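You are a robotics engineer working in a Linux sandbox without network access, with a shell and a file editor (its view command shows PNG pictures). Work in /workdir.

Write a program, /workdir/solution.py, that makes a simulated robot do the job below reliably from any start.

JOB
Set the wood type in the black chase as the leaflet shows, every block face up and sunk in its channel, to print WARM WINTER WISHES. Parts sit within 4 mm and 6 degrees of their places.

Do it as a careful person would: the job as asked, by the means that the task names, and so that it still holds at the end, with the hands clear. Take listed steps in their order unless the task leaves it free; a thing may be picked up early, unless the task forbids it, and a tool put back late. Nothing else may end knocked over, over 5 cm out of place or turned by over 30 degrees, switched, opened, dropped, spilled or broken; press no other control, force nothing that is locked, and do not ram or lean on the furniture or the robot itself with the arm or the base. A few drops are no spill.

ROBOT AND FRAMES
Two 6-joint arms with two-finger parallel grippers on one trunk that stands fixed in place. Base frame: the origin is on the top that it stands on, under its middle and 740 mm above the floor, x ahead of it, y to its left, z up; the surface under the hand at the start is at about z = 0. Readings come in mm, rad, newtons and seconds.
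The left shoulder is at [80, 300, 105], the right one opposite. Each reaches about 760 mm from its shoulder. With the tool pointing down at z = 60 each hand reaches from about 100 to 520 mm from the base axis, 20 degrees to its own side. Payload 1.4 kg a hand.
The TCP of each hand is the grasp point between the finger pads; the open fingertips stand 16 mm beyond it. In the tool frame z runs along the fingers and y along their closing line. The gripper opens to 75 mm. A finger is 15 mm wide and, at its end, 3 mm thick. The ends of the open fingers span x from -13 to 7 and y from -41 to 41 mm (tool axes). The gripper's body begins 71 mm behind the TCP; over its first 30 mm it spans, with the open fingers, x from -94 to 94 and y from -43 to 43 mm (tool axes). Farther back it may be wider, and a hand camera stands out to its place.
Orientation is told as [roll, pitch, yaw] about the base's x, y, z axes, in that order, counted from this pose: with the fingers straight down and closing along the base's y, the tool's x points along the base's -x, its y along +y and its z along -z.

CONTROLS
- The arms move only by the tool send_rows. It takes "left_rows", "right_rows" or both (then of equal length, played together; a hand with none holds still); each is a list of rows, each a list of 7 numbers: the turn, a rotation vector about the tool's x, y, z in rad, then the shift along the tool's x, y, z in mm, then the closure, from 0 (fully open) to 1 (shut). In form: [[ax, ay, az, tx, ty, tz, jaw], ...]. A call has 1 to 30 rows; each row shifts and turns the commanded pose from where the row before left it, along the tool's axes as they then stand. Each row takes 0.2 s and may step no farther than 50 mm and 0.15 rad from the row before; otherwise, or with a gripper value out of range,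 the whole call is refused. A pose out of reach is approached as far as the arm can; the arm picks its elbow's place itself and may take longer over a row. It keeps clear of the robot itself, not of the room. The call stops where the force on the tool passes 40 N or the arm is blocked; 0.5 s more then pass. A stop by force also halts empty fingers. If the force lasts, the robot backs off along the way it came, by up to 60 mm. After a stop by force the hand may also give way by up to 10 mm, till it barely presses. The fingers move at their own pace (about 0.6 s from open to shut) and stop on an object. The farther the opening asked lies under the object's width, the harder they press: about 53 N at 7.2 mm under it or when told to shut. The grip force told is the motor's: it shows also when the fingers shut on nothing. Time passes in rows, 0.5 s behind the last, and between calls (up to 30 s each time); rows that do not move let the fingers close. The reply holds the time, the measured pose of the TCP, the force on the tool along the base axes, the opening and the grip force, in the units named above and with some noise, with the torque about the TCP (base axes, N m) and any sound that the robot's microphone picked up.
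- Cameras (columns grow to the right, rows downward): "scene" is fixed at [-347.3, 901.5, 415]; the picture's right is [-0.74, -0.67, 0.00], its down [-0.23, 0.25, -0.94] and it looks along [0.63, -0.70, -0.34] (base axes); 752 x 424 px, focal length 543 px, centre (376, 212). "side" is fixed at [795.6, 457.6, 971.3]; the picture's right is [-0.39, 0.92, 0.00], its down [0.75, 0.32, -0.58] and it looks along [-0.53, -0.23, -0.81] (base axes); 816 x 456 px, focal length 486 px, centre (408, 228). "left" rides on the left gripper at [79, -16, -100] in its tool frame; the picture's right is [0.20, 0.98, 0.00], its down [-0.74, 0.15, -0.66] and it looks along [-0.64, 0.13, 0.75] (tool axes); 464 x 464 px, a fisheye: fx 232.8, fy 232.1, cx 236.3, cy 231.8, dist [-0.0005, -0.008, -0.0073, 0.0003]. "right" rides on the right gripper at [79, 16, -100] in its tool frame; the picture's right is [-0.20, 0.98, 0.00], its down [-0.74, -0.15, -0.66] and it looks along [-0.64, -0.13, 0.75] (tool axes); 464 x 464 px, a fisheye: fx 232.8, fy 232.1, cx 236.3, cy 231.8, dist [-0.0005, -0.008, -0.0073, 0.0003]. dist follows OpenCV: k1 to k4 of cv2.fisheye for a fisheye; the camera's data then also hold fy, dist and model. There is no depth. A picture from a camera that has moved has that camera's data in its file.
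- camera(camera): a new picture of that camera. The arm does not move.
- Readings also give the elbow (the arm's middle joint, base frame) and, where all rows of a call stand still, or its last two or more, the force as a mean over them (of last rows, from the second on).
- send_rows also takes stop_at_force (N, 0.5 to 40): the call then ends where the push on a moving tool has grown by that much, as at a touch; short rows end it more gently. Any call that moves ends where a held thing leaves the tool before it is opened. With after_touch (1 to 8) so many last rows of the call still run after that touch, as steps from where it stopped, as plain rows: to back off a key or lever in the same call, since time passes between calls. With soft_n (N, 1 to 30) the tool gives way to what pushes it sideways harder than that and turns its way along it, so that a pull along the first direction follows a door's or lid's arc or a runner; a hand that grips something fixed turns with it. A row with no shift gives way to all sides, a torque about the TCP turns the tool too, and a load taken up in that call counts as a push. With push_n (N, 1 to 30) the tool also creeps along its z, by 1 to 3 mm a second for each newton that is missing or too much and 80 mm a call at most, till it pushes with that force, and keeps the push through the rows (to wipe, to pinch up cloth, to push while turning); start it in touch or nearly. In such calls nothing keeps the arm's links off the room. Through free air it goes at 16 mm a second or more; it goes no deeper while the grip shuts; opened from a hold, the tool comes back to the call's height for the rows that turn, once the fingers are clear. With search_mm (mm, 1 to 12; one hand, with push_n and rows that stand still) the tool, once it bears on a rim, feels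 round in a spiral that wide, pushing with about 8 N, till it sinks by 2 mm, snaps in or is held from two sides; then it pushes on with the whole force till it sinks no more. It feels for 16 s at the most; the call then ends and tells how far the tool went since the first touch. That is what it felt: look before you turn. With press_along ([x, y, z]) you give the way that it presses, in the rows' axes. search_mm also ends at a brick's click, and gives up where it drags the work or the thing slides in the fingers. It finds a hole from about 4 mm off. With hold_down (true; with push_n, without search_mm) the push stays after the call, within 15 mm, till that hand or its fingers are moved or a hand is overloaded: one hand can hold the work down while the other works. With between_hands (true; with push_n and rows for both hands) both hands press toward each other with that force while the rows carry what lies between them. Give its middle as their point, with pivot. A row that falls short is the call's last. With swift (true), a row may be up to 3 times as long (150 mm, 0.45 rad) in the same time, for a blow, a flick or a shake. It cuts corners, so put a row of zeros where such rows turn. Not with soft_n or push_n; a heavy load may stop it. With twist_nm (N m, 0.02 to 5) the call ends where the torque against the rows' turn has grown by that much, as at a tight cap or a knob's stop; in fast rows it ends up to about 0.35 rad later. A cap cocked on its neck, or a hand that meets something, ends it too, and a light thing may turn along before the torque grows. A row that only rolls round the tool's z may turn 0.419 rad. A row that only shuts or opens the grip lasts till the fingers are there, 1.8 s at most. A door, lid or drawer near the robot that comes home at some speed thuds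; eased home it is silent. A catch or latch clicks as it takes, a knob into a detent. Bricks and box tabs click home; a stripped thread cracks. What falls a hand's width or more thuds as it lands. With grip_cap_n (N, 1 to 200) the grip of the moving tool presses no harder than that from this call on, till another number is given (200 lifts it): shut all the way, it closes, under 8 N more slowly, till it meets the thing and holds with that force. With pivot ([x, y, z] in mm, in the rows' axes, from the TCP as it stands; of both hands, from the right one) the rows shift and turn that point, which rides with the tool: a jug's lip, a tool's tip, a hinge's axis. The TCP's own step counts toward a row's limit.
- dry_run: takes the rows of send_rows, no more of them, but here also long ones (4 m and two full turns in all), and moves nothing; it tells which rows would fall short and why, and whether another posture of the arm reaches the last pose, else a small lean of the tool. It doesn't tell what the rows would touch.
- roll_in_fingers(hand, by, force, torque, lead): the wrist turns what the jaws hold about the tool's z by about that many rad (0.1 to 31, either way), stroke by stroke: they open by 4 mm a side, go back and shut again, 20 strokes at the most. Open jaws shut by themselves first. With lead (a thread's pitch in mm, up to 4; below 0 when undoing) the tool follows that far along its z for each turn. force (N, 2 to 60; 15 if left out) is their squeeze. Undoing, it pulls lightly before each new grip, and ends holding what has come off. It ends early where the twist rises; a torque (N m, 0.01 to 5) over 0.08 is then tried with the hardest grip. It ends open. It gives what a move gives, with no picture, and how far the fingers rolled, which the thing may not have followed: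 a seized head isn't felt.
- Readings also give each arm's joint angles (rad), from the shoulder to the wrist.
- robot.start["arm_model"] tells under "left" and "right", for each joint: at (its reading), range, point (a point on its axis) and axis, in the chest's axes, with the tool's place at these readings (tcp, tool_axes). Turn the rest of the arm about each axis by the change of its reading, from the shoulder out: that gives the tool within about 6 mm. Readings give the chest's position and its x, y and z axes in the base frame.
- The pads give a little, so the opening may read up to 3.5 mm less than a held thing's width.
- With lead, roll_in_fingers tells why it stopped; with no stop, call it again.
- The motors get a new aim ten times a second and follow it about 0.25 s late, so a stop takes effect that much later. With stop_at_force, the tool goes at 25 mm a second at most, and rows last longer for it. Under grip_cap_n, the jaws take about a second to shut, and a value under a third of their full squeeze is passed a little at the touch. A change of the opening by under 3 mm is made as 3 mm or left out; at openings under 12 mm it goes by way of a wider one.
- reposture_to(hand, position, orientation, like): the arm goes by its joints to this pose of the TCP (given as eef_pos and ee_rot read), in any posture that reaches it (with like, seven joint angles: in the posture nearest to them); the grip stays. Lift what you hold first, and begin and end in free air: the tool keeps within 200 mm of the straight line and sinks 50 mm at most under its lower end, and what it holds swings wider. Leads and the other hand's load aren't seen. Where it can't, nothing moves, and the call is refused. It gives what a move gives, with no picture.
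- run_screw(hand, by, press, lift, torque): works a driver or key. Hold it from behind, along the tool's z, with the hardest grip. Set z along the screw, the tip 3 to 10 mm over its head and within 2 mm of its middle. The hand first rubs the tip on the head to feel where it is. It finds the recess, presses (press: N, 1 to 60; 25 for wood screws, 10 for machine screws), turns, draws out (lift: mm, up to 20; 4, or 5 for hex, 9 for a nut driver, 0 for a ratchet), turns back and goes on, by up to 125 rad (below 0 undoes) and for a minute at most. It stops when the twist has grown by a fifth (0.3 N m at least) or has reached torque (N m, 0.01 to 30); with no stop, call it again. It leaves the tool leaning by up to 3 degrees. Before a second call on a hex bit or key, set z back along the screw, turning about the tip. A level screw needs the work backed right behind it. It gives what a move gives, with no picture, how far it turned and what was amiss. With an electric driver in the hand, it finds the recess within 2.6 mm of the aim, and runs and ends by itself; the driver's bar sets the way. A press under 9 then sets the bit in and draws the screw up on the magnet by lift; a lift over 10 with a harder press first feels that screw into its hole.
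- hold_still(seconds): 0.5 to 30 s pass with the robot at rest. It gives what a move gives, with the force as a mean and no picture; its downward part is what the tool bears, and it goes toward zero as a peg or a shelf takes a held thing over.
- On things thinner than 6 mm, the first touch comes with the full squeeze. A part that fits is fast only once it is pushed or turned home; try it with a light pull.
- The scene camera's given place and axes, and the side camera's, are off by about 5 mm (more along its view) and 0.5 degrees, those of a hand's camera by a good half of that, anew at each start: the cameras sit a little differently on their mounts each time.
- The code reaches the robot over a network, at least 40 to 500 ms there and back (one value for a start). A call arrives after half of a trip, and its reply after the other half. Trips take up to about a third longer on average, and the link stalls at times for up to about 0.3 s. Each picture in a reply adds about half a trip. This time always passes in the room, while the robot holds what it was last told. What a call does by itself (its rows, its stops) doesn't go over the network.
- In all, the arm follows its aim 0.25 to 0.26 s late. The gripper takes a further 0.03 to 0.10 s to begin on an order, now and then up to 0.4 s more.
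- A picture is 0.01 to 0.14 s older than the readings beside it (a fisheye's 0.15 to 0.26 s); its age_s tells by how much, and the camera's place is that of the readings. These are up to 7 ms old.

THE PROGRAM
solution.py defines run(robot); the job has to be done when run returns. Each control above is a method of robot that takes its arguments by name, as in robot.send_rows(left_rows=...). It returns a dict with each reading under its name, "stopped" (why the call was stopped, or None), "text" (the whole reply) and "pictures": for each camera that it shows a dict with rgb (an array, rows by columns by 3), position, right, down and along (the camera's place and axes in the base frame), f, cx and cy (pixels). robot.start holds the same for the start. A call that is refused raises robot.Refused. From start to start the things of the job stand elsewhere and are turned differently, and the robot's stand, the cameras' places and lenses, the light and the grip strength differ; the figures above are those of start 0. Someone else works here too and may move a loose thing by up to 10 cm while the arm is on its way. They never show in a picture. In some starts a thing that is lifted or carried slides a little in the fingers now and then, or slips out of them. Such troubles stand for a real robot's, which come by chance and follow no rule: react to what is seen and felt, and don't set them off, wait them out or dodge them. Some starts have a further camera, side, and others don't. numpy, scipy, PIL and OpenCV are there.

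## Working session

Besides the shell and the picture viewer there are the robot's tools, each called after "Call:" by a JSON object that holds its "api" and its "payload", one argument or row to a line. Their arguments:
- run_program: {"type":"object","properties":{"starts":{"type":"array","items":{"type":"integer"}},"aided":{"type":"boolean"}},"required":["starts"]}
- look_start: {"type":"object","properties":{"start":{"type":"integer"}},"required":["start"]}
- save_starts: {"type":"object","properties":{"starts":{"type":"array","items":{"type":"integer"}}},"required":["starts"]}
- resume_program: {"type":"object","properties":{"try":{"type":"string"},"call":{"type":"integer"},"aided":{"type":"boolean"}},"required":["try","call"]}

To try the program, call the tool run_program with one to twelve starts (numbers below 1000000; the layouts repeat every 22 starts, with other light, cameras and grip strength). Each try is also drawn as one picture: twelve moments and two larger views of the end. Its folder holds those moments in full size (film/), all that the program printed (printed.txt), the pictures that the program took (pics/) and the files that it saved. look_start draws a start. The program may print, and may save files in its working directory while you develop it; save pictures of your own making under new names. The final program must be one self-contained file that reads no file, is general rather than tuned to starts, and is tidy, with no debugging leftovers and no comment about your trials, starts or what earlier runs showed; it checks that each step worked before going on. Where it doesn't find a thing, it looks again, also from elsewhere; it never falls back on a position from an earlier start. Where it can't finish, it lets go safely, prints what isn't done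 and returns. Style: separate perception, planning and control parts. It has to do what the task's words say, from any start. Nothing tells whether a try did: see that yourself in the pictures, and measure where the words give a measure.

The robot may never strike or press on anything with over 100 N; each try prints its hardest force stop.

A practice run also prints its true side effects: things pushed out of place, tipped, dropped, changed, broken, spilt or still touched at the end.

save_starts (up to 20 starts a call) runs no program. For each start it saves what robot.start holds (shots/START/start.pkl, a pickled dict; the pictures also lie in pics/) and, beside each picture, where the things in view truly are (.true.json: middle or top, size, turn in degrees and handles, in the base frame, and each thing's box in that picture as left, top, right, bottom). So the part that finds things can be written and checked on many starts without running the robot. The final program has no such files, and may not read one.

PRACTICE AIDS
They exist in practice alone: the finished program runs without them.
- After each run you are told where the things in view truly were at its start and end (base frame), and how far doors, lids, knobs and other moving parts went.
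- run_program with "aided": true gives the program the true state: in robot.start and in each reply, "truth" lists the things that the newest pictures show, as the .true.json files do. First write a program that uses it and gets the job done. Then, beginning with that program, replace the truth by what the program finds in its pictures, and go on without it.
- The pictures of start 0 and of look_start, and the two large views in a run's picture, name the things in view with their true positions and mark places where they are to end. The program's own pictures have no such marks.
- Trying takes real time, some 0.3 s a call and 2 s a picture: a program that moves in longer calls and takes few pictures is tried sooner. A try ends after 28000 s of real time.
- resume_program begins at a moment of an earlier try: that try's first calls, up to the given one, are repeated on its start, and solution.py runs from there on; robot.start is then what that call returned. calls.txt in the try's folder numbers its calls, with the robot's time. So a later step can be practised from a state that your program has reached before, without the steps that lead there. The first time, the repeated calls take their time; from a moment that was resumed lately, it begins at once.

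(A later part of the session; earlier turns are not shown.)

```bash
cd /workdir/src; cat a_head.py b_facts.py b_glyphs_tail.py c_geometry.py; cat k_job.py
```

```text
"""Set WARM WINTER WISHES in wood type, with two soft-jointed arms and their hand cameras.

The parts, in order: the job's facts, geometry, perception, planning, control, the job itself.
Lengths are in mm, angles in rad; poses are 4 x 4 matrices in the base frame unless told otherwise.
"""
import re
from collections import Counter
from contextlib import suppress
from dataclasses import dataclass, field, replace
from functools import cache
from heapq import heappop, heappush
from itertools import product

import cv2
import numpy as np
from numpy.linalg import inv, norm
from scipy.spatial import cKDTree
from scipy.spatial.distance import cdist
from scipy.spatial.transform import Rotation

# ======================================================================================
# The job's facts
# ======================================================================================

TYPE_HEIGHT, RELIEF = 23.0, 2.5  # of a block, and of the face that stands on its body
LINE_DEPTH, BORDER_DEPTH, CHANNEL_PLAY = 34.0, 17.0, 1.5
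DIAMOND_PITCH = 17.0

# The chase's frame: origin in the middle of its top, the red mark toward -x.
CHASE_TOP, CHANNEL_DEPTH = 15.7, 12.0
CHASE_OUTSIDE, CHASE_INSIDE = (126.75, 111.6), (111.75, 96.6)  # half sizes
RAILS = ((17.75, 37.75), (73.25, 93.25))  # x from and to, on either side of the middle
RED_MARK = (-124.4, -114.0, 35.5)  # x from and to, half its length

# The leaflet's steps. Each fills channels: x, half length, and the type from -y to +y, so that it reads in mirror.
STEPS = (((102.5, 96.6, "="), (-102.5, 96.6, "=")),
         ((55.5, 96.6, "*WARM*"),),
         ((0.0, 91.1, "WINTER"),),
         ((-55.5, 84.8, "WISHES"),))

TABLE_GREY, SHADED_WOOD, PALE_WOOD = (0.455, 0.465, 0.46), (0.36, 0.28, 0.17), (0.86, 0.77, 0.62)
BLACK, RED, GREEN = (0.29, 0.27, 0.26), (0.7, 0.3, 0.3), (0.28, 0.45, 0.33)

EITHER_WAY_UP = "=*I"
NEARLY_EITHER_WAY_UP = "HNS"

# A leaflet's frame: origin in the middle of its foot, facing -x.
LEAFLET_HALF_WIDTH, LEAFLET_LENGTH, LEAFLET_LEAN, LEAFLET_FOOTING = 210.0, 305.0, 0.51, 190.0

# The bench in the chase's frame: the stretch that belongs to this job, and what stands at the next workplace.
WORKPLACE = ((-345.0, 345.0), (-570.0, 520.0))
NEXT_LEAFLET = (52.0, 698.0)
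NEXT_THINGS = (((110, 275), (458, 570), 32), ((120, 265), (472, 556), 115), ((90, 220), (620, 830), 50))  # x, y, height

# The robot's trunk in the base frame: the feet of the mast and of the arms as boxes, the posts on them as balls.
FEET = (((-41, 41), (-41, 41), (0, 50)), ((26, 94), (199, 401), (0, 61)), ((26, 94), (-401, -199), (0, 61)))
POSTS = [(-0.18 * z, 0, z, 28) for z in range(40, 400, 25)] + [(60, y, z, 48) for y in (300, -300) for z in (50, 81, 105)]

OTHER = {"left": "right", "right": "left"}

# The hand, in the tool's frame. A finger's points: x, distance out from its pad, z.
FINGER_BACK = ((8.0, 1.9, 12), (7.9, 4.9, -4), (8.1, 6.6, -14), (8.1, 19.1, -44))
FINGER_HEEL = ((-6.45, -0.7, 9), (-14.7, -0.7, 0), (-41.6, 1.1, -30))
FINGER_REST = ((7.5, 0, 16), (7.5, 1.5, 16), (-1, 0, 16), (-1, 1.5, 16), (8, 0, -20), (8, 25, -54), (8, 25, -66),
               (8, 0, -66), (-70, 1, -62), (-70, 25, -62))
FULL_OPENING = 75.0
PINCH = np.array([1.0, 0.0, 11.0])  # the middle of the pads' hold on a block

# Balls that fill the left arm, as x, y, z, radius: upper arm, forearm, wrist (each in its joint's frame), hand, finger.
LINK_BALLS = {1: [(0, 0, z, 42) for z in (0, 53, 106, 159, 212, 264)],
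              2: [(-60, 0, z, 42) for z in (40, 90, 140, 190)] + [(-60, 0, 245, 47)],
              4: [(0, 0, -35, 38), (0, 0, 0, 36), (0, 0, 40, 36), (-52, 0, 0, 38), (-80, 0, 0, 40)]}
HAND_BALLS = ([(x, y, -82, 21) for x in (-76, -44, -12) for y in (-27, 0, 27)]
              + [(87, -17, -109, 22), (52, -10, -118, 16), (15, -4, -127, 18)])
FINGER_BALLS = [(3, 0, 11, 5), (-2, 1, -6, 10), (-4, 5, -27, 13), (-24, 2, -26, 10), (-4, 12, -52, 17), (-32, 8, -50, 16),
                (-58, 5, -55, 13), (-82, 3, -59, 11)]

# ======================================================================================
# Geometry
# ======================================================================================

X, Y, Z = 0, 1, 2


def shift(x=0.0, y=0.0, z=0.0):
    """Translation; arrays of values give an array of poses."""
    offset = np.stack(np.broadcast_arrays(x, y, z), -1)
    pose = np.tile(np.eye(4), offset.shape[:-1] + (1, 1))
    pose[..., :3, 3] = offset
    return pose


def turn(axis, angle):
    """Rotation about a coordinate axis; an array of angles gives an array of poses."""
    pose = np.tile(np.eye(4), np.shape(angle) + (1, 1))
    i, j = (axis + 1) % 3, (axis + 2) % 3
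    pose[..., i, i] = pose[..., j, j] = np.cos(angle)
    pose[..., j, i] = np.sin(angle)
    pose[..., i, j] = -np.sin(angle)
    return pose


def to_pose(step):
    """The pose of a step, which is a shift followed by a rotation vector; an array of steps gives an array of poses."""
    pose = shift(*by_axis(step[..., :3]))
    pose[..., :3, :3] = Rotation.from_rotvec(step[..., 3:].reshape(-1, 3)).as_matrix().reshape(step.shape[:-1] + (3, 3))
    return pose


def to_step(pose):
    return np.r_[pose[:3, 3], Rotation.from_matrix(pose[:3, :3]).as_rotvec()]


def carry(pose, points):
    """Points of a frame, told in the frame that its pose is given in."""
    return np.asarray(points) @ np.swapaxes(pose[..., :3, :3], -1, -2) + pose[..., None, :3, 3]


def adjoint(pose):
    """Matrix that tells a small step of a frame as a step of the frame it is given in."""
    rotation = pose[:3, :3]
    return np.block([[rotation, np.cross(pose[:3, 3], rotation.T).T], [np.zeros((3, 3)), rotation]])


def heading(pose, axis=X):
    return np.arctan2(pose[..., 1, axis], pose[..., 0, axis])


def levelled(pose, height):
    """The upright pose at this height with the same place and heading."""
    return shift(pose[0, 3], pose[1, 3], height) @ turn(Z, heading(pose))


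def blend(first, second, part):
    return first @ to_pose(part * to_step(inv(first) @ second))


def in_batches(function, cases, size=400):
    """A function's values for many cases, taken a few at a time to spare memory."""
    return np.concatenate([function(cases[first:first + size]) for first in range(0, max(len(cases), 1), size)])


def by_axis(vectors):
    return np.ascontiguousarray(np.moveaxis(vectors, -1, 0))


def box_distance(points, pose, half):
    """Signed distance of points from a box."""
    beyond = by_axis(np.abs((points - pose[:3, 3]) @ pose[:3, :3]) - half)
    return norm(np.maximum(beyond, 0), axis=0) + np.minimum(beyond.max(0), 0)


def box_crossing(origins, directions, low, high):
    """Ray parameters at which rays enter and leave boxes that lie along the axes."""
    directions = np.where(np.abs(directions) < 1e-9, 1e-9, directions)
    a, b = by_axis((low - origins) / directions), by_axis((high - origins) / directions)
    return np.minimum(a, b).max(0), np.maximum(a, b).min(0)


def box_skin(half):
    """Points all over a box, most of all on its top; the normals there, and the share of the surface each stands for."""
    rows = []
    for axis, sign in product(range(3), (1, -1)):
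        counts = np.clip(np.round(half / (1.7 if (axis, sign) == (Z, 1) else 3.5)), 3, 30).astype(int)
        ticks = [[sign] if i == axis else (np.arange(count) + 0.5) * 2 / count - 1 for i, count in enumerate(counts)]
        area = np.delete(half / counts, axis).prod()
        rows += [(half * point, np.eye(3)[axis] * sign, area) for point in product(*ticks)]
    points, normals, areas = map(np.array, zip(*rows))
    return points, normals, areas / areas.sum()


def spaced(corners, spacing, closed=False):
    """Points along a polyline, its corners among them, no farther apart than the spacing."""
    corners = np.asarray(corners, float)
    ends = np.roll(corners, -1, 0) if closed else corners[1:]
    pieces = [np.linspace(a, b, int(norm(b - a) / spacing) + 1, endpoint=False) for a, b in zip(corners, ends)]
    return np.vstack(pieces if closed else pieces + [corners[-1:]])


class Chain:
    """Kinematics of one arm. Joints: azimuth, shoulder, elbow, wrist pitch, wrist swing, roll."""

    UPPER, FORE, BEND, WRIST = 264.0, 252.2, 0.2402, 74.1
    SHOULDER_OUT = 20.0
    TOOL = shift(44.0, 0.0, 166.1)
    LOW = np.array([-2.58, -1.536, 0.035, -1.536, -1.536, -2.059])
    HIGH = np.array([2.58, 2.059, 3.054, 1.536, 1.536, 2.059])
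    TO_STOP = 0.035  # from these limits to the joints' hard stops
    AXES = ((Z, 1), (Y, 1), (Y, 1), (Y, 1), (X, -1), (Z, 1))

    def __init__(self, side):
        self.side = side
        self.root = np.array([60.0, 300.0 * side, 105.0])
        self.links = [shift(*self.root), shift(self.SHOULDER_OUT), shift(z=self.UPPER),
                      shift(-self.FORE * np.sin(self.BEND), 0, self.FORE * np.cos(self.BEND)),
                      shift(z=self.WRIST), np.eye(4)]

    def frames(self, joints):
        """The frame behind each joint, then the tool's."""
        frames = [np.eye(4)]
        for link, (axis, sign), angle in zip(self.links, self.AXES, np.moveaxis(joints, -1, 0)):
            frames.append(frames[-1] @ link @ turn(axis, sign * angle))
        return frames[1:] + [frames[-1] @ self.TOOL]

    def tool(self, joints):
        return self.frames(joints)[-1]

    def twists(self, joints):
        """Per joint (columns), the step of the base frame that a turn of it gives the tool."""
        axes = [(frame[:3, 3], sign * frame[:3, axis]) for frame, (axis, sign) in zip(self.frames(joints), self.AXES)]
        return np.array([np.r_[np.cross(point, axis), axis] for point, axis in axes]).T

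    def joints(self, tool, nearest=False):
        """Joint angles for poses of the tool. Where the arm is too short they are NaN, or else the nearest ones."""
        wrist = (tool @ inv(self.TOOL))[..., :3, 3] - self.root
        azimuth = np.arctan2(wrist[..., 1], wrist[..., 0])
        local = turn(Z, -azimuth) @ tool
        swing = np.arcsin(np.clip(local[..., 1, 2], -1, 1))
        pitch = np.arctan2(local[..., 0, 2], local[..., 2, 2]) % (2 * np.pi)
        roll = heading(turn(X, swing) @ turn(Y, -pitch) @ local)
        out = np.hypot(wrist[..., 0], wrist[..., 1]) - self.SHOULDER_OUT - self.WRIST * np.sin(pitch)
        up = wrist[..., 2] - self.WRIST * np.cos(pitch)
        cosine = (out ** 2 + up ** 2 - self.UPPER ** 2 - self.FORE ** 2) / (2 * self.UPPER * self.FORE)
        elbow = np.where(nearest | (np.abs(cosine) <= 1), np.arccos(np.clip(cosine, -1, 0.99 if nearest else 1)), np.nan)
        shoulder = np.arctan2(out, up) - np.arctan2(self.FORE * np.sin(elbow), self.UPPER + self.FORE * np.cos(elbow))
        elbow = elbow + self.BEND
        return np.stack([azimuth, shoulder, elbow, pitch - shoulder - elbow, swing, roll], -1)



# ======================================================================================
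# The job
# ======================================================================================

IN_HAND = (5, 0.8, 4, 0.02, 0.15, 0.02)  # leeway for a held block
SLIPS_IN_HAND = ([(along, 0, 0, 0, 0, 0) for along in (4, -4, 8, -8)] + [(0, 0, down, 0, 0, 0) for down in (-4, -8)]
                 + [(0, 0, -2, 0, angle, 0) for angle in (0.1, -0.1, 0.25, -0.25, 0.5, -0.5)])
EMPTY = 9.0  # fingers that shut farther hold nothing
CROSSWISE = [1, 0, 2, 4, 3, 5]  # reorders these for a block that is held by its ends


class Survey:
    """Moves one arm at a time about the bench, and finds what lies on it."""

    def __init__(self, robot):
        self.arms = {side: Arm(robot, side) for side in OTHER}
        self.models = {side: arm.model for side, arm in self.arms.items()}
        self.views = [arm.model.view(robot.start["pictures"][side], arm.opening) for side, arm in self.arms.items()]
        self.bench = self.planner = self.active = None

    def begin(self):
        first = self.find_chase()
        self.active = OTHER[first]
        for side in (first, OTHER[first]):
            self.get_to_know(self.call_on(side))
            self.search_with(side, 60)
        self.search()
        self.bench.end_survey()
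        self.views.clear()

    def find_chase(self):
        """Swing a hand toward the middle, away from what stands at the sides, and turn it till the chase shows."""
        for arm in self.arms.values():
            arm.anchor()
        for arm in sorted(self.arms.values(), key=lambda arm: abs(arm.joints[0])):
            start = arm.joints
            for swing, roll in ((0.45, 0), (0.8, 0), (0.7, 0.7), (0.6, -0.7), (0.1, 0)):
                goal = np.r_[-swing * arm.chain.side, start[1:5], roll * arm.chain.side]
                with suppress(Blocked):
                    arm.travel(np.linspace(arm.joints, goal, 20))
                found = search_chase(self.keep(arm.look()))
                if found:
                    self.bench = Bench(found)
                    self.calibrate()
                    self.planner = Planner(self.arms, self.bench)
                    return arm.side
        raise Setback("the chase cannot be found")

    def calibrate(self):
        bench = self.bench
        calibrate(self.models, [bench.chase] + [block for block in bench.blocks if block.sure and block.sightings])
        for view in self.views:
            view.pose = self.models[view.side].camera(view.joints)
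        bench.furnish()

    def get_to_know(self, arm):
        """Measure an arm's errors on the chase and on its own fingers, and the leaflet's place."""
        bench, first = self.bench, len(self.views)
        marks = carry(bench.chase.pose, np.stack(np.meshgrid(*[np.linspace(-100, 100, 7)] * 2, 0), -1).reshape(-1, 3))
        lookouts, seen = self.planner.prospects(arm.side, marks, 1.6)
        promise = seen.mean(1) / norm(arm.model.camera(lookouts)[:, :3, 3] - bench.chase.pose[:3, 3], axis=1) ** 0.5
        count = 0
        for _ in range(9):
            lookout = lookouts[(promise / (8 + norm(lookouts - arm.joints, axis=1))).argmax()]
            promise *= np.minimum(norm(lookouts - lookout, axis=1) / 1.6, 1)
            found = self.go_to(arm, lookout) and search_chase(self.keep(arm.look()))
            if found:
                if len(bench.chase.sightings) == 1 and bench.chase.sightings[0].share < min(0.6, found.share):
                    bench.chase.pose, bench.chase.sightings = levelled(found.pose, CHASE_TOP), []
                bench.chase.sightings.append(found)
                self.calibrate()
                count += 1
            own = [view for view in self.views if view.side == arm.side]
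            arm.model.fingers = sight_fingers(own, arm.model.told_mount) if count >= 4 else None
            if arm.model.fingers:
                break
        self.calibrate()
        if bench.leaflet is None:
            bench.leaflet = search_leaflet(self.views, bench.chase.pose)
            bench.furnish()
        for view in self.views[first:]:
            self.study(view)

    def keep(self, view):
< truncated lines 315-467 >
...urn block.fallen and gap < 15 and self.planner.failures[block.sort] >= 3

    def look_anew(self):
        """No way is seen to go on: measure the strays again, or else look over the table afresh."""
        for block in self.bench.strays:
            self.bench.lose(block)
        if not self.bench.missing():
            self.bench.forget_table()
        self.search_again()

    def carry_out(self, transfer):
        arm = self.call_on(transfer.side)
        if transfer.block.fallen or self.locate(arm, transfer.block, transfer.grip):
            self.pick_up(arm, transfer)
            if transfer.slot:
                self.insert(arm, transfer)
                self.inspect(transfer.slot, transfer.block)
            else:
                self.put_down(arm, transfer)

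    def recover(self, transfer):
        """After a setback: get the hand clear and empty, with no block dropped."""
        arm = self.arms[self.active]
        if transfer:
            self.planner.failures.update([transfer.block.sort, (transfer.side, transfer.grip)])
        for attempt in range(6):
            try:
                if transfer and transfer.load and arm.opening < EMPTY:
                    transfer.block.pose, transfer.hold = arm.tool @ transfer.load[1], None
                    transfer.block.fallen = True
                load = transfer and transfer.load
                if not load and arm.closure == 1 and arm.opening > EMPTY:
                    arm.set_opening(arm.opening + 12)
                arm.glide(raised(arm.tool, load, CARRY_HEIGHT * (1 if load else 2)), touches=True)
                arm.anchor()
                if load and arm.opening > EMPTY:
                    (self.set_aside if attempt < 4 else self.let_go)(arm, transfer)
                elif load:
                    continue
                if transfer and transfer.block.fallen and transfer.block in self.bench.blocks:
                    self.bench.lose(transfer.block)
                return arm.set_opening(FULL_OPENING)
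            except Setback as setback:
                print(f"While clearing the hand: {setback}")
        raise Setback("the hand cannot be cleared")

    def set_aside(self, arm, transfer):
        transfer.block.pose = arm.tool @ inv(transfer.hold)
        aside = self.planner.aside(transfer.block, [(0, arm.side, replace(transfer.grip, hold=transfer.hold))])
        if aside is None:
            raise Setback("there is no free spot for the block")
        transfer.goal = aside.goal
        self.put_down(arm, transfer)

    def let_go(self, arm, transfer):
        """Lower the held block onto whatever is under it."""
        block, bench = transfer.block, self.bench
        outline = carry(arm.tool @ inv(transfer.hold), block.sort.edges) * (1, 1, 0)
        under = [pose[2, 3] + half[Z] for pose, half in [bench.chase_box] + [other.box for other in bench.blocks if other is not block]
                 if box_distance(outline, pose, half * (1, 1, 9)).min() < 0]
        arm.glide(shift(z=max(under, default=0) - lowest(arm.tool, transfer.load)) @ arm.tool, touches=True)
        block.pose, block.fallen, transfer.hold = arm.tool @ inv(transfer.hold), True, None
        self.release(arm, transfer.grip)

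    def hover(self, arm, tool, load=None):
        if not self.go_to(arm, arm.model.joints(raised(tool, load), nearest=True), load):
            raise Blocked("no free way leads there")

    # ---- Taking a block ----

    def locate(self, arm, block, grip):
        """Go over a block and measure it; False if it is not where it was."""
        bench, expected, model = self.bench, block.pose, arm.model
        camera = raised(expected @ grip.approach) @ model.mount
        top = carry(expected, [(0, 0, TYPE_HEIGHT / 2)])
        arm.set_opening(FULL_OPENING)
        view = None
        if not (well_seen(camera, model.lens, model.clear_of_hand(FULL_OPENING), top)[0]
                and in_sight(camera, carry(expected, block.sort.corners), bench.furniture).mean() > 0.7):
            view = next(self.views_of(top, 1, [arm.side]), None)
        if view is None:
            self.hover(arm, expected @ grip.approach)
            view = arm.look()
        if bench.over_chase(top[0], 8):
            found = sight_loosely(view, block.sort, expected, IN_CHASE, SLIPS_IN_CHASE)
            block.pose = found.pose if found else expected
        else:
            found, _ = verify_block(view, block.sort, expected)
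            block.pose = levelled(found.pose, found.pose[2, 3]) if found else expected
        if not found:
            bench.lose(block)
            self.planner.failures[arm.side, grip] += 0.3
        bench.study(view, found and block)
        return found and norm(to_step(inv(expected) @ block.pose) / (8, 8, 8, 0.2, 0.2, 0.12)) < 1

    def take_hold(self, arm, block, grip):
        """Lower the fingers round a block and shut them; gives the tool's pose in the block's frame."""
        reach = self.planner.reach_for(block, grip)
        if reach is None:
            raise Blocked("there is no room for the fingers")
        _, tool, opening = reach
        poised, top = tool @ shift(z=-grip.back), carry(block.pose, block.sort.corners)[:, Z].max()
        if norm((arm.tool - poised)[:3, 3]) > 28 or block.fallen:
            self.hover(arm, shift(z=12) @ poised)
        arm.set_opening(opening)
        arm.glide(poised)
        if norm(arm.settle(poised, 3, 4, free=True)) > 5:
            raise Setback("the hand does not come to rest over the block")
        arm.glide(tool, touches=block.fallen or self.bench.over_chase(tool[:3, 3]))
        miss = arm.settle(tool, 2)
        if norm(miss[:2]) > 4 or miss[Z] > np.clip(top - lowest(tool) - 6.5, 2, 6):
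            raise Setback("the fingers did not get down beside the block")
        arm.set_opening(0)
        misjudged = block.fallen and not felt_as(arm.opening, grip.width)
        self.bench.felt = {block.sort: arm.tool[:3, Y] * arm.opening} if misjudged else {}
        self.check_hold(arm, grip)
        return grip.hold @ shift(*(inv(block.pose @ grip.approach) @ arm.tool)[:3, 3] * (1, 0, 1))

    def pick_up(self, arm, transfer):
        transfer.hold = self.take_hold(arm, transfer.block, transfer.grip)
        arm.glide(raised(arm.tool, transfer.load), rest=0)
        self.check_hold(arm, transfer.grip)

    @staticmethod
    def check_hold(arm, grip):
        if not felt_as(arm.opening, grip.width):
            raise Setback("the block is not in the fingers")

    def bring(self, arm, transfer):
        """Carry the block over its goal and measure how it sits in the fingers; gives the picture, and whether it could."""
        block = transfer.block
        self.hover(arm, transfer.goal @ transfer.hold, transfer.load)
        self.check_hold(arm, transfer.grip)
        view = arm.look()
        tool, axes = arm.model.tool(view.joints), np.s_[:] if transfer.grip.width == block.sort.depth else CROSSWISE
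        expected = tool @ inv(transfer.hold)
        found = sight_loosely(replace(view, clear=arm.model.clear_of_hand(arm.opening, True)), block.sort, expected,
                              np.array(IN_HAND)[axes], np.array(SLIPS_IN_HAND)[:, axes])
        seen = found is not None and (found.misfit < GOOD_FIT or norm(to_step(inv(expected) @ found.pose)[3:]) < 0.15)
        if seen:
            transfer.hold = inv(halfway_in_depth(found, expected)) @ tool
        block.pose = tool @ inv(transfer.hold)
        return view, seen

    # ---- Putting it down ----

    def put_down(self, arm, transfer):
        bench, block = self.bench, transfer.block
        self.planner.tried_spots.append(transfer.goal[:2, 3])
        if block.fallen:
            self.planner.failures[arm.side, transfer.grip] += 0.5
            self.hover(arm, transfer.goal @ transfer.hold, transfer.load)
            self.check_hold(arm, transfer.grip)
        else:
            bench.study(self.bring(arm, transfer)[0], block)
        outline = carry(transfer.goal, block.sort.edges)
        if any(box_distance(outline, *other.box).min() < 8 for other in bench.blocks if other is not block):
            raise Setback("the spot for the block is taken")
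        tool, doubt = transfer.goal @ transfer.hold, 3 * block.fallen
        arm.glide(shift(z=3 + doubt) @ tool)
        arm.glide(shift(z=-0.5 - doubt) @ tool, touches=True)
        block.pose, transfer.hold = levelled(arm.tool @ inv(transfer.hold), TYPE_HEIGHT / 2), None
        self.release(arm, transfer.grip)
        if block.fallen:
            bench.lose(block)

    @staticmethod
    def release(arm, grip):
        arm.set_opening(grip.width + 12)
        drawn_back = arm.tool @ shift(z=-np.array([4, 12, 20]))
        if abs(arm.tool[2, Y]) > 0.7:  # the lower finger has to slide out from under the block without lifting it
            drawn_back[:, 2, 3] = arm.tool[2, 3] - 1
        arm.move([*drawn_back, blend(drawn_back[-1], raised(drawn_back[-1]), 0.6), raised(drawn_back[-1])], rest=0, touches=True)
        arm.set_opening(FULL_OPENING)

    def insert(self, arm, transfer):
        bench, slot, block = self.bench, transfer.slot, transfer.block
        turned = (inv(bench.chase.pose) @ transfer.goal)[1, X] > 0
        for attempt in range(3):
            view, seen = self.bring(arm, transfer)
            if not seen:
                raise Setback("the block in the fingers cannot be made out")
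            chase = bench.measure_chase(view, block)
            goal, transfer.goal = transfer.goal, bench.chase.pose @ slot.pose() @ turn(Z, np.pi * turned)
            costs = self.planner.entry_costs(arm.side, slot, turned, transfer.hold)
            if not np.isfinite(costs).any():
                raise Setback("the block cannot be set as it is held")
            if norm((goal - transfer.goal)[:3, 3]) > 10:
                continue
            wall = WALLS[costs.argmin() if attempt != 1 or np.isinf(costs).any() else 1 - costs.argmin()]
            beside = -slot.channel_end
            if slot.before:
                beside = (inv(bench.chase.pose) @ slot.before.block.pose)[1, 3] + slot.before.sort.half[X]
            over, down, enter, close_up = (
                raised(np.array([chase @ entry_pose(slot, turned, wall, *move) @ transfer.hold for move in moves]),
                       height=chase[2, 3] + 1, opening=arm.opening + 6) for moves in entry_moves(slot, beside))
            arm.move(over)
            arm.settle(over[-1], 2, free=True)
            arm.move(down, touches=True)
            if arm.miss(down[-1], 4.5)[Z] < 4.5:
                arm.move(enter, touches=True)
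                depth = chase[2, 3] - lowest(enter[-1], transfer.load)
                if arm.miss(enter[-1], 0.55 * depth)[Z] < 0.55 * depth:
                    arm.move(close_up, touches=True)
                    place = inv(chase) @ arm.tool @ inv(transfer.hold)
                    block.pose = bench.chase.pose @ slot.pose(max(place[1, 3], slot.packed)) @ turn(Z, np.pi * turned)
                    transfer.hold = None
                    return self.release(arm, transfer.grip)
            arm.glide(raised(arm.tool, transfer.load), touches=True)
        raise Jammed("the block does not go in")

    # ---- Checking and finishing ----

    def inspect(self, slot, block):
        """Look whether the block sits in its slot; if it does not seem to, look from elsewhere too."""
        bench, seen = self.bench, False
        for view in self.views_of(block.pose[None, :3, 3], 2, from_here=True):
            if bench.measure_in_chase(view, block, bench.measure_chase(view)):
                if slot.holds(inv(bench.chase.pose) @ block.pose):
                    slot.block = block
                    return bench.seat(slot)
                if seen:
                    break
                seen = True
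        if not seen:
            bench.lose(block)
        raise Setback("the block does not sit in its place")

    def reinspect(self, slot):
        block, slot.block = slot.block, None
        with suppress(Setback):
            self.inspect(slot, block)

    def justify(self, line):
        """Share out a line's slack: slide its second half to the far end."""
        slot = line[len(line) // 2]
        for _, side, grip in [option for option in self.planner.pick_options(slot.block) if option[2].sets][:3]:
            try:
                arm = self.call_on(side)
                self.hover(arm, slot.block.pose @ grip.approach)
                view = arm.look()
                self.bench.measure_in_chase(view, slot.block, self.bench.measure_chase(view))
                self.bench.seat(slot)
                self.take_hold(arm, slot.block, grip)
                start, along = arm.tool, self.bench.chase.pose[:3, Y]
                pushes = slot.slack + np.array([-2, 0, OVERREACH, OVERREACH, 1])
                arm.move([shift(*along * push) @ start for push in pushes], touches=True)
                self.release(arm, grip)
                for other in line[len(line) // 2:]:
                    self.bench.seat(other, other.packed + other.slack)
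                return
            except Setback as setback:
                print(f"Spacing the line: {setback}; trying again")
                self.recover(None)

    def proof(self):
        """Look over the whole form; a block that does not sit right is to be set anew, with the rest of its line."""
        bench, unproven = self.bench, list(self.bench.slots)
        for slot in bench.slots:
            if slot in unproven:
                line = [other.block.pose[:3, 3] for other in unproven if other.x == slot.x]
                for view in self.views_of(np.array(line[:3]), 3):
                    chase = bench.measure_chase(view)
                    for other in unproven[:]:
                        top = carry(other.block.pose, [(0, 0, TYPE_HEIGHT / 2)])
                        if (well_seen(view.pose, view.lens, view.clear, top, 1.15)[0]
                                and bench.measure_in_chase(view, other.block, chase)
                                and other.holds(inv(bench.chase.pose) @ other.block.pose, 1.7)):
                            bench.seat(other)
                            unproven.remove(other)
                    if slot not in unproven:
                        break
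        for slot in bench.slots:
            if slot in unproven or (slot.before and slot.before.block is None):
                slot.block = None
        return not unproven

    def stand_clear(self):
        with suppress(Setback):
            self.rest(self.arms[self.active])


def run(robot):
    compositor = Compositor(robot)
    try:
        compositor.begin()
        compositor.set_form()
        print("The form is set.")
    except Setback as setback:
        slots = compositor.bench.slots if compositor.bench else []
        print(f"Not done: {setback}. Still open: {', '.join(slot.name for slot in slots if not slot.block) or 'all'}.")
    if compositor.planner:
        compositor.stand_clear()
```

```bash
cd /workdir/src; cat i_plan.py
```

```text
# ======================================================================================
# Planning
# ======================================================================================

CARRY_HEIGHT = 40.0  # of the lowest point of the fingers and of what they hold
GRIP_HEIGHT = 10.5  # of the fingertips over the foot of a held block
ENTRY_TILT = {False: 0.13, True: 0.24}  # with which a letter, or a border, enters its channel
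TILTS = (0, 0.15, -0.15, 0.33, -0.33, 0.5, -0.5, -0.7)  # of the hand, about the fingers' closing line
LEAN_TO_ROLL, TILT_TO_ROLL = 1.16, max(TILTS) - min(TILTS)  # after which a block that is let go falls onto its next side
WALLS = (1, -1)
BERTH = 9.0  # that a block gives its neighbour on its way down
OVERREACH = 4.5  # by which a block is pushed beyond where it has to meet another
FINGER_OUTLINE = np.vstack([spaced(line, 6) for line in (
    ((7.5, 1.5, 16),) + FINGER_BACK, ((-1, 1.5, 16),) + FINGER_HEEL,
    ((7.5, 0, 16), (8, 0, -20)), ((3, 1.5, 16), (-4, 5, -4), (-16, 14, -36)))])


def finger_outline(opening):
    """Points all over the lower parts of both fingers, in the tool's frame."""
    return np.vstack(finger_points(FINGER_OUTLINE, opening))


@dataclass(eq=False)
class Grip:
    """A way to take and hold a block. The poses are the tool's, in the block's frame."""
    approach: np.ndarray  # before the fingers shut; they may have to pull the block straight
    hold: np.ndarray
    width: float
    span: float  # the opening at which the fingers first touch
    site: np.ndarray  # the axes of the block as it lies: z up, y from finger to finger
    back: float  # how far the tool has to draw back along itself to be clear of the block
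    cost: float
    sets: bool  # whether the block can go into a channel like this


WAYS_UP = np.array([turn(X, k * np.pi / 2) for k in range(4)] + [turn(Y, k * np.pi / 2) for k in (1, 3)]).round()


def grips_on(block):
    return grips_for(block.sort, (block.pose @ WAYS_UP[:4 if block.sort.is_border else 6])[:, 2, Z].argmax())


@cache
def grips_for(sort, way_up):
    """The plain grips, then the awkward ones for blocks at the edge of reach or next to furniture."""
    def at_depth(pose, opening, depth):
        pose = shift(z=height / 2 - depth - carry(pose, finger_outline(opening))[:, Z].min()) @ pose
        return site @ pose, (depth + 6) / -pose[2, Z]

    plain, awkward = [], []
    for crosswise, flip, offset, tilt in product((0,) if sort.is_border else (0, 1), (0, np.pi),
                                                 (0, 25, -25, 50, -50, 70, -70) if sort.is_border else (0,), TILTS):
        site = WAYS_UP[way_up] @ turn(Z, flip + crosswise * np.pi / 2).round()
        _, width, height = 2 * sort.half @ np.abs(site[:3, :3])
        depth = min(0.36 * height, 14) if way_up else height - GRIP_HEIGHT  # a block rolls better from a shallow grip
        tool = turn(Y, np.pi + tilt) @ shift(*-PINCH)
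        hold, back = at_depth(shift(offset) @ tool, 0, depth)
        cost = 4 * abs(tilt) + (offset / 40) ** 2 + 0.2 * crosswise
        sets = not (way_up or crosswise) and abs(tilt) < (0.4 if sort.is_border else 0.2) and abs(offset) < 60
        plain.append(Grip(hold, hold, width, width, site, back, cost, sets))
        for lean, skew in product((0, 0.17, -0.17, 0.33, -0.33), (0,) if sort.is_border else (0, 0.4, -0.4)):
            span = width / np.cos(skew) + 14 * abs(skew) + 10 * abs(lean)
            approach, back = at_depth(shift(offset) @ turn(Z, skew) @ turn(X, lean) @ tool, span + 12,
                                      min(height - 3.5, depth + abs(lean) * (span + 12) / 2))
            if lean or skew:
                awkward.append(Grip(approach, hold, width, span, site, back, cost + 2 + 9 * abs(lean) + 2 * abs(skew), False))
    return plain, awkward


def rolls_for(sort, grip):
    """The turns with which a held block may be put down to get it nearer to face up, each with its cost.

    The less the block is then beyond its tipping point, the higher the cost; a finger under it takes from that.
    """
    face, hand, half = grip.site[2, :3], inv(grip.site) @ grip.hold, sort.half @ np.abs(grip.site[:3, :3])
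    rolls = [(turn(X, way * LEAN_TO_ROLL), LEAN_TO_ROLL - np.arctan2(half[Y], half[Z]) - 0.12) for way in (1, -1)]
    for roll in () if sort.is_border else (turn(Y, TILT_TO_ROLL), turn(Y, -TILT_TO_ROLL)):
        if min(TILTS) - 0.1 < np.arcsin((roll @ hand)[2, X]) < max(TILTS) + 0.1:
            rolls.append((roll, TILT_TO_ROLL - np.arctan2(half[X], half[Z])))
    return [(np.eye(4), 14 * (face[Z] < 0.5))] + [
        (roll, 20 * max(0.3 - beyond, 0)) for roll, beyond in rolls if roll[2, :3] @ face > face[Z] + 0.4]


@dataclass
class Transfer:
    """One pick and place: into a slot, or onto the table for a new grip."""
    block: Thing
    side: str
    grip: Grip
    goal: np.ndarray  # of the block
    cost: float
    slot: Slot = None
    hold: np.ndarray = None  # as it has turned out, while the block is in the fingers

    @property
    def load(self):
        return None if self.hold is None else (self.block.sort, inv(self.hold))


class Body:
    """The room that an arm takes up."""

    def __init__(self, model):
        self.model = model
        self.hand = np.array(HAND_BALLS, float) * (1, model.chain.side, 1, 1)
        self.links = {joint: np.array(balls, float) for joint, balls in LINK_BALLS.items()}
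        self.posts = np.array(POSTS, float)

    def end_balls(self, load=None, finger=FINGER_BALLS):
        """The hand's balls with the fingers' and those of a load, which is a sort and its pose in the tool's frame."""
        finger = np.array(finger, float)
        fingers = [np.c_[points, finger[:, 3]] for points in finger_points(finger[:, :3], FULL_OPENING * 0.9)]
        if load:
            sort, pose = load
            points = carry(pose, spaced(np.outer((-1, 1), (max(sort.half[X] - 10, 1), 0, 0)), 20))
            fingers.append(np.insert(points, 3, sort.half[Y] + 4, 1))
        return np.vstack([self.hand] + fingers)

    def balls(self, joints, load=None):
        """Centres and radii; those of the upper arm come first, those of the hand last."""
        frames = self.model.chain.frames(joints + self.model.offsets)
        parts = [(frames[joint], balls) for joint, balls in self.links.items()] + [(frames[-1], self.end_balls(load))]
        return (np.concatenate([carry(self.model.base @ frame, balls[:, :3]) for frame, balls in parts], -2),
                np.concatenate([balls[:, 3] for _, balls in parts]))

    def clearance(self, joints, boxes, others=np.empty((0, 4)), load=None, floor=TYPE_HEIGHT):
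        """Least distance from the boxes and from other balls, and of the hand from a floor and the robot itself."""
        centres, radii = self.balls(joints, load)
        upper, hand = len(self.links[1]), sum(map(len, self.links.values()))
        gaps = [(box_distance(centres[..., 2:, :], *box) - radii[2:]).min(-1) for box in boxes]
        gaps.append((centres[..., hand:hand + len(self.hand), Z] - self.hand[:, 3]).min(-1) - floor)
        gaps.append(ball_gap(centres, radii, others[:, :3], others[:, 3]))
        gaps.append(ball_gap(centres[..., upper:, :], radii[upper:], self.posts[:, :3], self.posts[:, 3]))
        gaps.append(ball_gap(centres[..., hand:, :], radii[hand:], centres[..., :upper, :], radii[:upper]))
        return np.min(gaps, 0)

    def shyness(self, joints):
        """About how far the hand lies beyond where the robot stops it for fear of its own body; negative before that."""
        frames = self.model.chain.frames(joints)
        guard = self.end_balls(finger=FINGER_BALLS + [(8, 25, 16, 0)])
        centres, radii = carry(frames[-1], guard[:, :3]), guard[:, 3] + 4
        radii[:len(self.hand)] += np.where(self.hand[:, X] < 0, 11, -13)
        gaps = [(box_distance(centres, *box) - radii).min(-1) for box in FOOT_BOXES]
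        gaps.append(ball_gap(centres, radii, self.posts[:, :3], self.posts[:, 3]))
        gaps.append(ball_gap(centres, radii, carry(frames[1], self.links[1][:, :3]), self.links[1][:, 3] + 4))
        return -np.min(gaps, 0)


def ball_gap(centres, radii, other_centres, other_radii):
    """Least distance between two sets of balls; the first, or both, may come in many postures."""
    if other_centres.ndim == 2:
        distances = cdist(centres.reshape(-1, 3), other_centres).reshape(centres.shape[:-1] + other_radii.shape)
    else:
        distances = norm(centres[..., None, :] - other_centres[..., None, :, :], axis=-1)
    distances -= radii[:, None] + other_radii
    return distances.min((-1, -2), initial=np.inf)


def strain(model, joints):
    """Cost of postures: it grows toward the joints' limits and the stretched elbow, and is infinite beyond."""
    slack = model.slack(joints)
    nearness = np.clip(1 - slack / (0.35, 0.35, 0.45, 0.35, 0.35, 0.35), 0, 1)
    return np.where(slack.min(-1) > 0.045, nearness ** 2 @ (1, 1, 4, 1, 1, 1), np.inf)


def lowest(tools, load=None, opening=50):
    """Height of the lowest point of the fingers and the load."""
    points = np.vstack(finger_points([(7.5, 0, 16), (-1, 0, 16)], opening))
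    if load:
        points = np.vstack([points, carry(load[1], load[0].corners)])
    return carry(tools, points)[..., Z].min(-1)


def raised(tools, load=None, height=CARRY_HEIGHT, opening=50):
    return shift(z=np.maximum(height - lowest(tools, load, opening), 0)) @ tools


class Planner:
    """Postures, routes and grips for one arm at a time, while the other rests."""

    MARGIN = 8.0

    def __init__(self, arms, bench):
        self.arms, self.bench = arms, bench
        self.models = {side: arm.model for side, arm in arms.items()}
        self.bodies = {side: Body(model) for side, model in self.models.items()}
        self.parking = {side: self.upright_postures(side, (85,), (0,)) for side in arms}
        self.stations = {side: np.vstack([self.parking[side], self.upright_postures(side, (150,), (0.2,), 250),
                                          self.upright_postures(side, (220,), (0.55,), 250)]) for side in arms}
        self.lookouts = {side: self.upright_postures(side, (110, 155), (0, 0.4)) for side in arms}
        self.resting = {side: arm.joints for side, arm in arms.items()}  # where each arm waits for the other
        self.failures = Counter()  # by sort, and by side and grip, since a block was last set
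        self.tried_spots = []  # on the table, likewise

    def upright_postures(self, side, heights, leans, reach=540):
        chain = self.models[side].chain
        azimuth, radius, roll, height, lean = (values.ravel() for values in np.meshgrid(
            np.arange(-1.8, 1.81, 0.2), np.arange(190, reach + 1, 50), np.linspace(-1.8, 1.8, 7), heights, leans))
        tools = (shift(*chain.root[:2]) @ turn(Z, azimuth) @ shift(radius, 0, height) @ turn(Y, np.pi - lean)
                 @ turn(Z, roll) @ shift(Chain.TOOL[0, 3]))
        joints = chain.joints(tools)
        joints = joints[(strain(self.models[side], joints) < 1.2) & (tools[:, 0, 3] > 20)]
        return joints[in_batches(self.bodies[side].shyness, joints) < -20]

    def clearance(self, side, joints, load=None, other_rests=True):
        """Least distance from anything; the other arm is taken to be at its rest, or else where it is."""
        other = OTHER[side]
        centres, radii = self.bodies[other].balls(self.resting[other] if other_rests else self.arms[other].joints)
        others = np.c_[centres, radii + 20]
        return in_batches(lambda some: self.bodies[side].clearance(some, self.bench.furniture, others, load), joints)

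    def barred(self, side, joints, radius):
        """Whether the hand is near a pose that the robot has refused it."""
        marks = [(0, 0, 0), (-90, 0, -80), (0, 60, -80)]
        points = carry(self.models[side].chain.tool(joints), marks)
        gaps = [norm(points - carry(pose, marks), axis=-1).max(-1) for pose in self.arms[side].barred]
        return np.min(gaps + [np.full(joints.shape[:-1], np.inf)], 0) < radius

    def least_cost(self, side, tools):
        return strain(self.models[side], self.models[side].joints(tools))

    def posture_cost(self, side, tools):
        """Cost of these poses of the tool; infinite where they are out of reach or touch something."""
        joints = self.models[side].joints(tools)
        cost = strain(self.models[side], joints)
        able = np.isfinite(cost)
        gap, shyness = self.clearance(side, joints[able]), self.bodies[side].shyness(joints[able])
        free = (gap > self.MARGIN / 2) & (shyness < 15) & ~self.barred(side, joints[able], 14)
        cost[able] += np.where(free, np.clip(1 - gap / 25, 0, 1) * 2 + np.maximum(1 + shyness / 20, 0) ** 2 * 4, np.inf)
        return cost

    # ---- Routes ----

    def leg(self, side, start, end, load):
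        """The straight way in the joints, lifted where it would sag, or None if something is in the way."""
        model = self.models[side]
        path = np.linspace(start, end, int(np.abs(end - start).max() / 0.05) + 2)
        tools = model.tool(path)
        path = model.joints(raised(tools, load, min(1.5 * CARRY_HEIGHT, *lowest(tools[[0, -1]], load))))
        if not ((path > Chain.LOW) & (path < Chain.HIGH)).all():
            return None
        gaps = np.stack([self.clearance(side, path, load, False), -self.bodies[side].shyness(path)], 1)
        away = np.abs(path[:, None] - path[[0, -1]]).max(-1)
        needed = np.minimum((gaps[[0, -1]] - 2 + 20 * away[..., None]).min(1), 2 * self.MARGIN)
        barred = self.barred(side, path, np.clip(100 * away.min(1), 0, 30))
        return path if (gaps >= needed).all() and not barred.any() else None

    def route(self, side, start, end, load=None):
        """Joint angles along a free way, or None. Legs are tried from station to station, the most promising first."""
        @cache
        def leg(first, second):
            return self.leg(side, stops[first], stops[second], load)

        stops = np.array([start, end])
        if leg(0, 1) is not None:
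            return leg(0, 1)
        stations = self.stations[side]
        stops = np.vstack([stops, stations[self.clearance(side, stations, load, False) > 2 * self.MARGIN]])
        lengths = cdist(*[stops * (1, 1, 1, 1, 1, 0.4)] * 2) + 0.1
        queue, reached = [(0, 0, (0,))], {}
        while queue and 1 not in reached:
            _, length, way = heappop(queue)
            last = way[-1]
            if last not in reached and (last == 0 or leg(*way[-2:]) is not None):
                reached[last] = way
                for stop in {1, *np.argsort(lengths[last])[:25 if last else 150]} - reached.keys():
                    onward = length + lengths[last, stop]
                    heappush(queue, (onward + 1.5 * lengths[stop, 1], onward, (*way, stop)))
        legs, way = [], reached.get(1, ())
        while len(way) > 1:
            farthest = next(i for i in range(len(way) - 1, 0, -1) if leg(way[0], way[i]) is not None)
            legs.append(leg(way[0], way[farthest]))
            way = way[farthest:]
        return np.vstack(legs) if legs else None

    def rests(self, side):
        """Postures in which an arm is out of the other's way, the best first."""
        stations, model = self.parking[side], self.models[side]
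        gap = self.bodies[side].clearance(stations, self.bench.furniture)
        centres, _ = self.bodies[side].balls(stations)
        inward = (-centres[..., Y] * model.chain.side).max(-1)
        reach = norm(model.tool(stations)[:, :2, 3] - model.chain.root[:2], axis=1)
        cost = np.maximum(inward, -280) / 40 + reach / 100 + 0.5 * np.abs(stations[:, [0, 5]]).sum(1)
        return stations[gap > 22][np.argsort(cost[gap > 22])]

    # ---- Where to look from ----

    def prospects(self, side, points, slant=STEEP):
        """The free lookouts of an arm, and which of the points each shows well."""
        model, lookouts = self.models[side], self.lookouts[side]
        lookouts = lookouts[self.clearance(side, lookouts) > 3 * self.MARGIN]
        clear = model.clear_of_hand(FULL_OPENING)
        return lookouts, well_seen(model.camera(lookouts), model.lens, clear, points, slant, self.bench.furniture)

    # ---- Grips and transfers ----

    def reach_for(self, block, grip):
        """Cost, pose (kept off the chase) and opening with which the fingers go round a block; None if they have no room."""
        tool, site = block.pose @ grip.approach, block.pose @ grip.site
        boxes = [other.box for other in self.bench.blocks
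                 if other is not block and box_distance(tool[:3, 3], *other.box) < 90]
        reaches = []
        for spare in (18, 12, 8):
            shut, points = (carry(tool, finger_outline(opening)) for opening in (grip.span, grip.span + spare))
            floor = np.maximum(self.bench.floor(shut), self.bench.floor(points)) + (-0.5 if block.fallen else 1.5)
            lift = (np.maximum(floor, 2) - points[:, Z]).max(initial=0)
            tips = carry(inv(site), shut + (0, 0, lift))[:, Z].reshape(2, -1).min(1)
            depth = block.sort.half @ np.abs(grip.site[:3, Z]) - tips.max()
            if depth > 3 and all(box_distance(points + (0, 0, lift), *box).min() > 2 for box in boxes):
                reaches.append(((18 - spare) / 10 + lift / 3, shift(z=lift) @ tool, min(grip.span + spare, FULL_OPENING)))
        return min(reaches, key=lambda reach: reach[0], default=None)

    def site_costs(self, side, tools):
        """Cost of going down to these poses of the tool and up again."""
        return self.posture_cost(side, np.stack([tools, shift(z=CARRY_HEIGHT) @ tools])).max(0)

    def rolling_costs(self, side, block, tools):
        """Likewise for a leaning hand, which comes down lower than the blocks stand."""
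        boxes = [other.box for other in self.bench.blocks if other is not block] + [self.bench.chase_box]
        joints = self.models[side].joints(np.stack([tools, tools @ shift(z=-25)]))
        cost = self.site_costs(side, shift(z=TYPE_HEIGHT + 10) @ tools) + strain(self.models[side], joints).max(0)
        able = np.isfinite(cost)
        gap = self.bodies[side].clearance(joints[:, able], boxes + self.bench.furniture, floor=-3).min(0)
        cost[able] += np.where(gap > 6, np.clip(1 - gap / 15, 0, 1) * 2, np.inf)
        return cost

    def pick_options(self, block):
        """Cost, side and grip of the best ways to take a block."""
        options = []
        for grips in grips_on(block):
            for side in self.models:
                costs = self.site_costs(side, block.pose @ np.array([grip.approach for grip in grips]))
                costs += [grip.cost + 3 * self.failures[side, grip] for grip in grips]
                for i in np.argsort(costs)[:min(30, np.isfinite(costs).sum())]:
                    reach = self.reach_for(block, grips[i])
                    options += [(costs[i] + reach[0], side, grips[i])] if reach else []
            if any(cost < 6 for cost, _, _ in options):
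                break
        return sorted(options, key=lambda option: option[0])

    def entry_costs(self, side, slot, turned, hold):
        """Cost of entering a slot with the block tilted toward either wall."""
        poses = [[entry_pose(slot, turned, wall, 0, slot.spread, foot, ENTRY_TILT[slot.sort.is_border], 0)
                  for foot in (-4, 15)] for wall in WALLS]
        return self.posture_cost(side, self.bench.chase.pose @ np.array(poses) @ hold).max(1)

    def set_options(self, slot):
        """Cost, side, grip and the block's pose of each way to fill a slot."""
        options = []
        turns = (False, True) if slot.sort.name in EITHER_WAY_UP else (False,)
        for side, grip, turned in product(self.models, grips_for(slot.sort, 0)[0], turns):
            pose = self.bench.chase.pose @ slot.pose() @ turn(Z, np.pi * turned)
            cost = self.site_costs(side, pose @ grip.hold) if grip.sets else np.inf
            if np.isfinite(cost):
                cost += self.entry_costs(side, slot, turned, grip.hold).min() / 2 + grip.cost
                options += [(cost, side, grip, pose)] if np.isfinite(cost) else []
        return sorted(options, key=lambda option: option[0])

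    def free_spots(self, block):
        """Poses on the bare table with room round them for this block and the fingers, and their costs."""
        bench, sort = self.bench, block.sort
        known = bench.bare | (box_distance(bench.cells, *block.box) < 25)
        poses = (shift(*bench.cells[known, :2].T, TYPE_HEIGHT / 2)[:, None] @ turn(Z, np.radians(np.arange(0, 360, 15))))
        poses = poses.reshape(-1, 4, 4)
        spine = carry(poses, spaced(np.outer((-1, 1), (max(sort.half[X] - 15, 1), 0, 0)), 20))
        boxes = [other.box for other in bench.blocks if other is not block] + [bench.chase_box] + bench.furniture
        room = np.min([box_distance(spine, *box).min(-1) for box in boxes], 0) - sort.half[Y]
        unknown = cKDTree(bench.cells[~known, :2]).query(spine[..., :2])[0].min(-1)
        good = (room > 20) & (unknown > Bench.CELL * 0.7) & (spine[..., X].min(-1) > 60)
        tried = (cdist(poses[good, :2, 3], np.reshape(self.tried_spots, (-1, 2))) < 70).sum(1)
        return poses[good], (np.clip(1 - room[good] / 45, 0, 1) + tried) * 2

    def regrip(self, block, picks, sets):
        """The best transfer to a spot from which the block can be taken for its slot, or None."""
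        spots, crowding = self.free_spots(block)
        crowding = crowding + norm((spots - self.bench.chase.pose)[:, :2, 3], axis=1) / 400
        best = None
        for (pick_cost, side, grip), (set_cost, next_side, next_grip, _) in product(picks, sets):
            base = pick_cost + set_cost + 3 + 0.5 * (side != next_side)
            rough = crowding + self.least_cost(side, spots @ grip.hold) + self.least_cost(next_side, spots @ next_grip.hold)
            order = np.argsort(rough)[:300]
            order = order[base + rough[order] < (best.cost if best else np.inf)]
            if len(order):
                costs = (base + crowding[order] + self.site_costs(side, spots[order] @ grip.hold)
                         + self.site_costs(next_side, spots[order] @ next_grip.hold))
                if costs.min() < (best.cost if best else np.inf):
                    best = Transfer(block, side, grip, spots[order[costs.argmin()]], costs.min())
        return best

    def aside(self, block, picks):
        """The best transfer of a block to a handy spot near it, rolled on toward face up if need be, or None."""
        spots, crowding = self.free_spots(block)
        again = spots @ turn(Z, np.array([[0], [np.pi]])) @ grips_for(block.sort, 0)[0][0].hold
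        rough = (crowding + norm((spots - block.pose)[:, :2, 3], axis=1) / 200
                 + 2 * np.min([self.least_cost(side, again).min(0) for side in OTHER], 0))
        best = None
        ways = [(pick_cost + roll_cost, side, grip, roll)
                for pick_cost, side, grip in picks for roll, roll_cost in rolls_for(block.sort, grip)]
        for base, side, grip, roll in sorted(ways, key=lambda way: way[0])[:50]:
            lying = roll @ inv(grip.site)
            goals = spots @ shift(z=-TYPE_HEIGHT / 2 - carry(lying, block.sort.corners)[:, Z].min()) @ lying
            bound = base + rough + self.least_cost(side, goals @ grip.hold)
            order = np.argsort(bound)[:min(800, (bound < (best.cost if best else np.inf)).sum())]
            if len(order):
                tools = goals[order] @ grip.hold
                costs = self.rolling_costs(side, block, tools) if roll[2, Z] < 1 else self.site_costs(side, tools)
                costs += base + rough[order]
                if costs.min() < (best.cost if best else np.inf):
                    best = Transfer(block, side, grip, goals[order[costs.argmin()]], costs.min())
        return best

    def next_transfer(self, slot):
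        """The first transfer of the best way to fill a slot with one of the known blocks, or None."""
        sets, transfers, strays = self.set_options(slot), [], self.bench.strays
        if strays and (len(strays) > 1 or strays[0].fallen or strays[0].sort is not slot.sort):
            strays = sorted(strays[::-1], key=lambda block: self.failures[block.sort])
            return next(filter(None, (self.aside(block, self.pick_options(block)) for block in strays)), None)
        for block in strays or self.bench.loose:
            if block.sure and block.sort is slot.sort:
                picks = self.pick_options(block)
                direct = [Transfer(block, side, grip, pose, pick_cost + set_cost, slot)
                          for (pick_cost, side, grip), (set_cost, set_side, set_grip, pose) in product(picks, sets)
                          if side == set_side and grip is set_grip]
                if min((transfer.cost for transfer in direct), default=np.inf) > 4:
                    direct.append(self.regrip(block, best_of_each_side(picks), best_of_each_side(sets)))
                transfers += filter(None, direct)
        return min(transfers, key=lambda transfer: transfer.cost, default=None)


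def best_of_each_side(options, count=3):
    return [option for side in OTHER for option in [option for option in options if option[1] == side][:count]]


def entry_pose(slot, turned, wall, across, along, foot, tilt, pitch):
    """A block's pose in the chase's frame on its way into a channel.

    It is tilted toward one wall (+1 or -1, along x) and pitched toward the -y end. Its lowest corner lies so far
    across, toward that wall, from where it is to end, and so high above the chase's top.
    """
    half = slot.sort.half
    return (shift(slot.x + wall * (half[Y] + across), along - half[X], foot) @ turn(X, pitch) @ turn(Y, wall * tilt)
            @ shift(-wall * half[Y], half[X], half[Z]) @ turn(Z, np.pi * turned - np.pi / 2))


def entry_moves(slot, beside):
    """The ways over the channel, down to it, into it and along it, as across, along, foot, tilt, pitch.

    The free stretch of the channel begins at beside. The block dips its lower edge into the channel, slides to the
    wall and straightens along it, so that it finds its way although the arm is less exact than the channel's play.
    A block that fills its channel first feels for the -y end, or for its neighbour there. One that is narrower
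    than the fingers stops short of its neighbour, and is pushed up to it by the next.
    """
    tilt, start, snug = ENTRY_TILT[slot.sort.is_border], beside + slot.sort.half[X] + BERTH, slot.packed - OVERREACH
    pitch, along = 0.04 * slot.sort.is_border, snug + 1.5 if slot.closes_line else start
    over = [(-4, start, 22, tilt / 2, pitch), (-4, start, 17, tilt, pitch), (-4, start, 15, tilt, pitch)]
    down = [(-4, start, foot, tilt, pitch) for foot in (9, 4, 2)]
    dip = [(-4, start, foot, tilt, pitch) for foot in (-2, -5, -5) if slot.sort.is_border]
    foot = -5 if slot.sort.is_border else 2
    dip += [(-4, y, foot, tilt, pitch) for y in np.r_[np.linspace(start, along, 4)[1:], along] if slot.closes_line]
    dip.append((-4, along, min(foot, -2), tilt, pitch / 2))
    sink = [(across, along, foot, tilt * part, 0) for across, foot, part in (
        (-4, -5, 1), (-4, -6, 1), (-4, -6, 1), (0, -6, 1), (3.5, -6, 1), (3.5, -6, 1), (3.5, -6, 0.6), (3.5, -6, 0.3),
        (3.5, -6, 0), (2.5, -7.5, 0), (1.5, -8.5, 0), (0, -9, 0))]
    if slot.closes_line:
        ends = [slot.spread]
    elif slot.sort.width < 20:
        ends = [max(start - 3, slot.packed + 5)]
    else:
        ends = [*np.linspace(along, snug, 4)[1:], snug, slot.packed - 1]
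    return over, down, dip + sink, [(0, end, -9, 0, 0) for end in ends]
```

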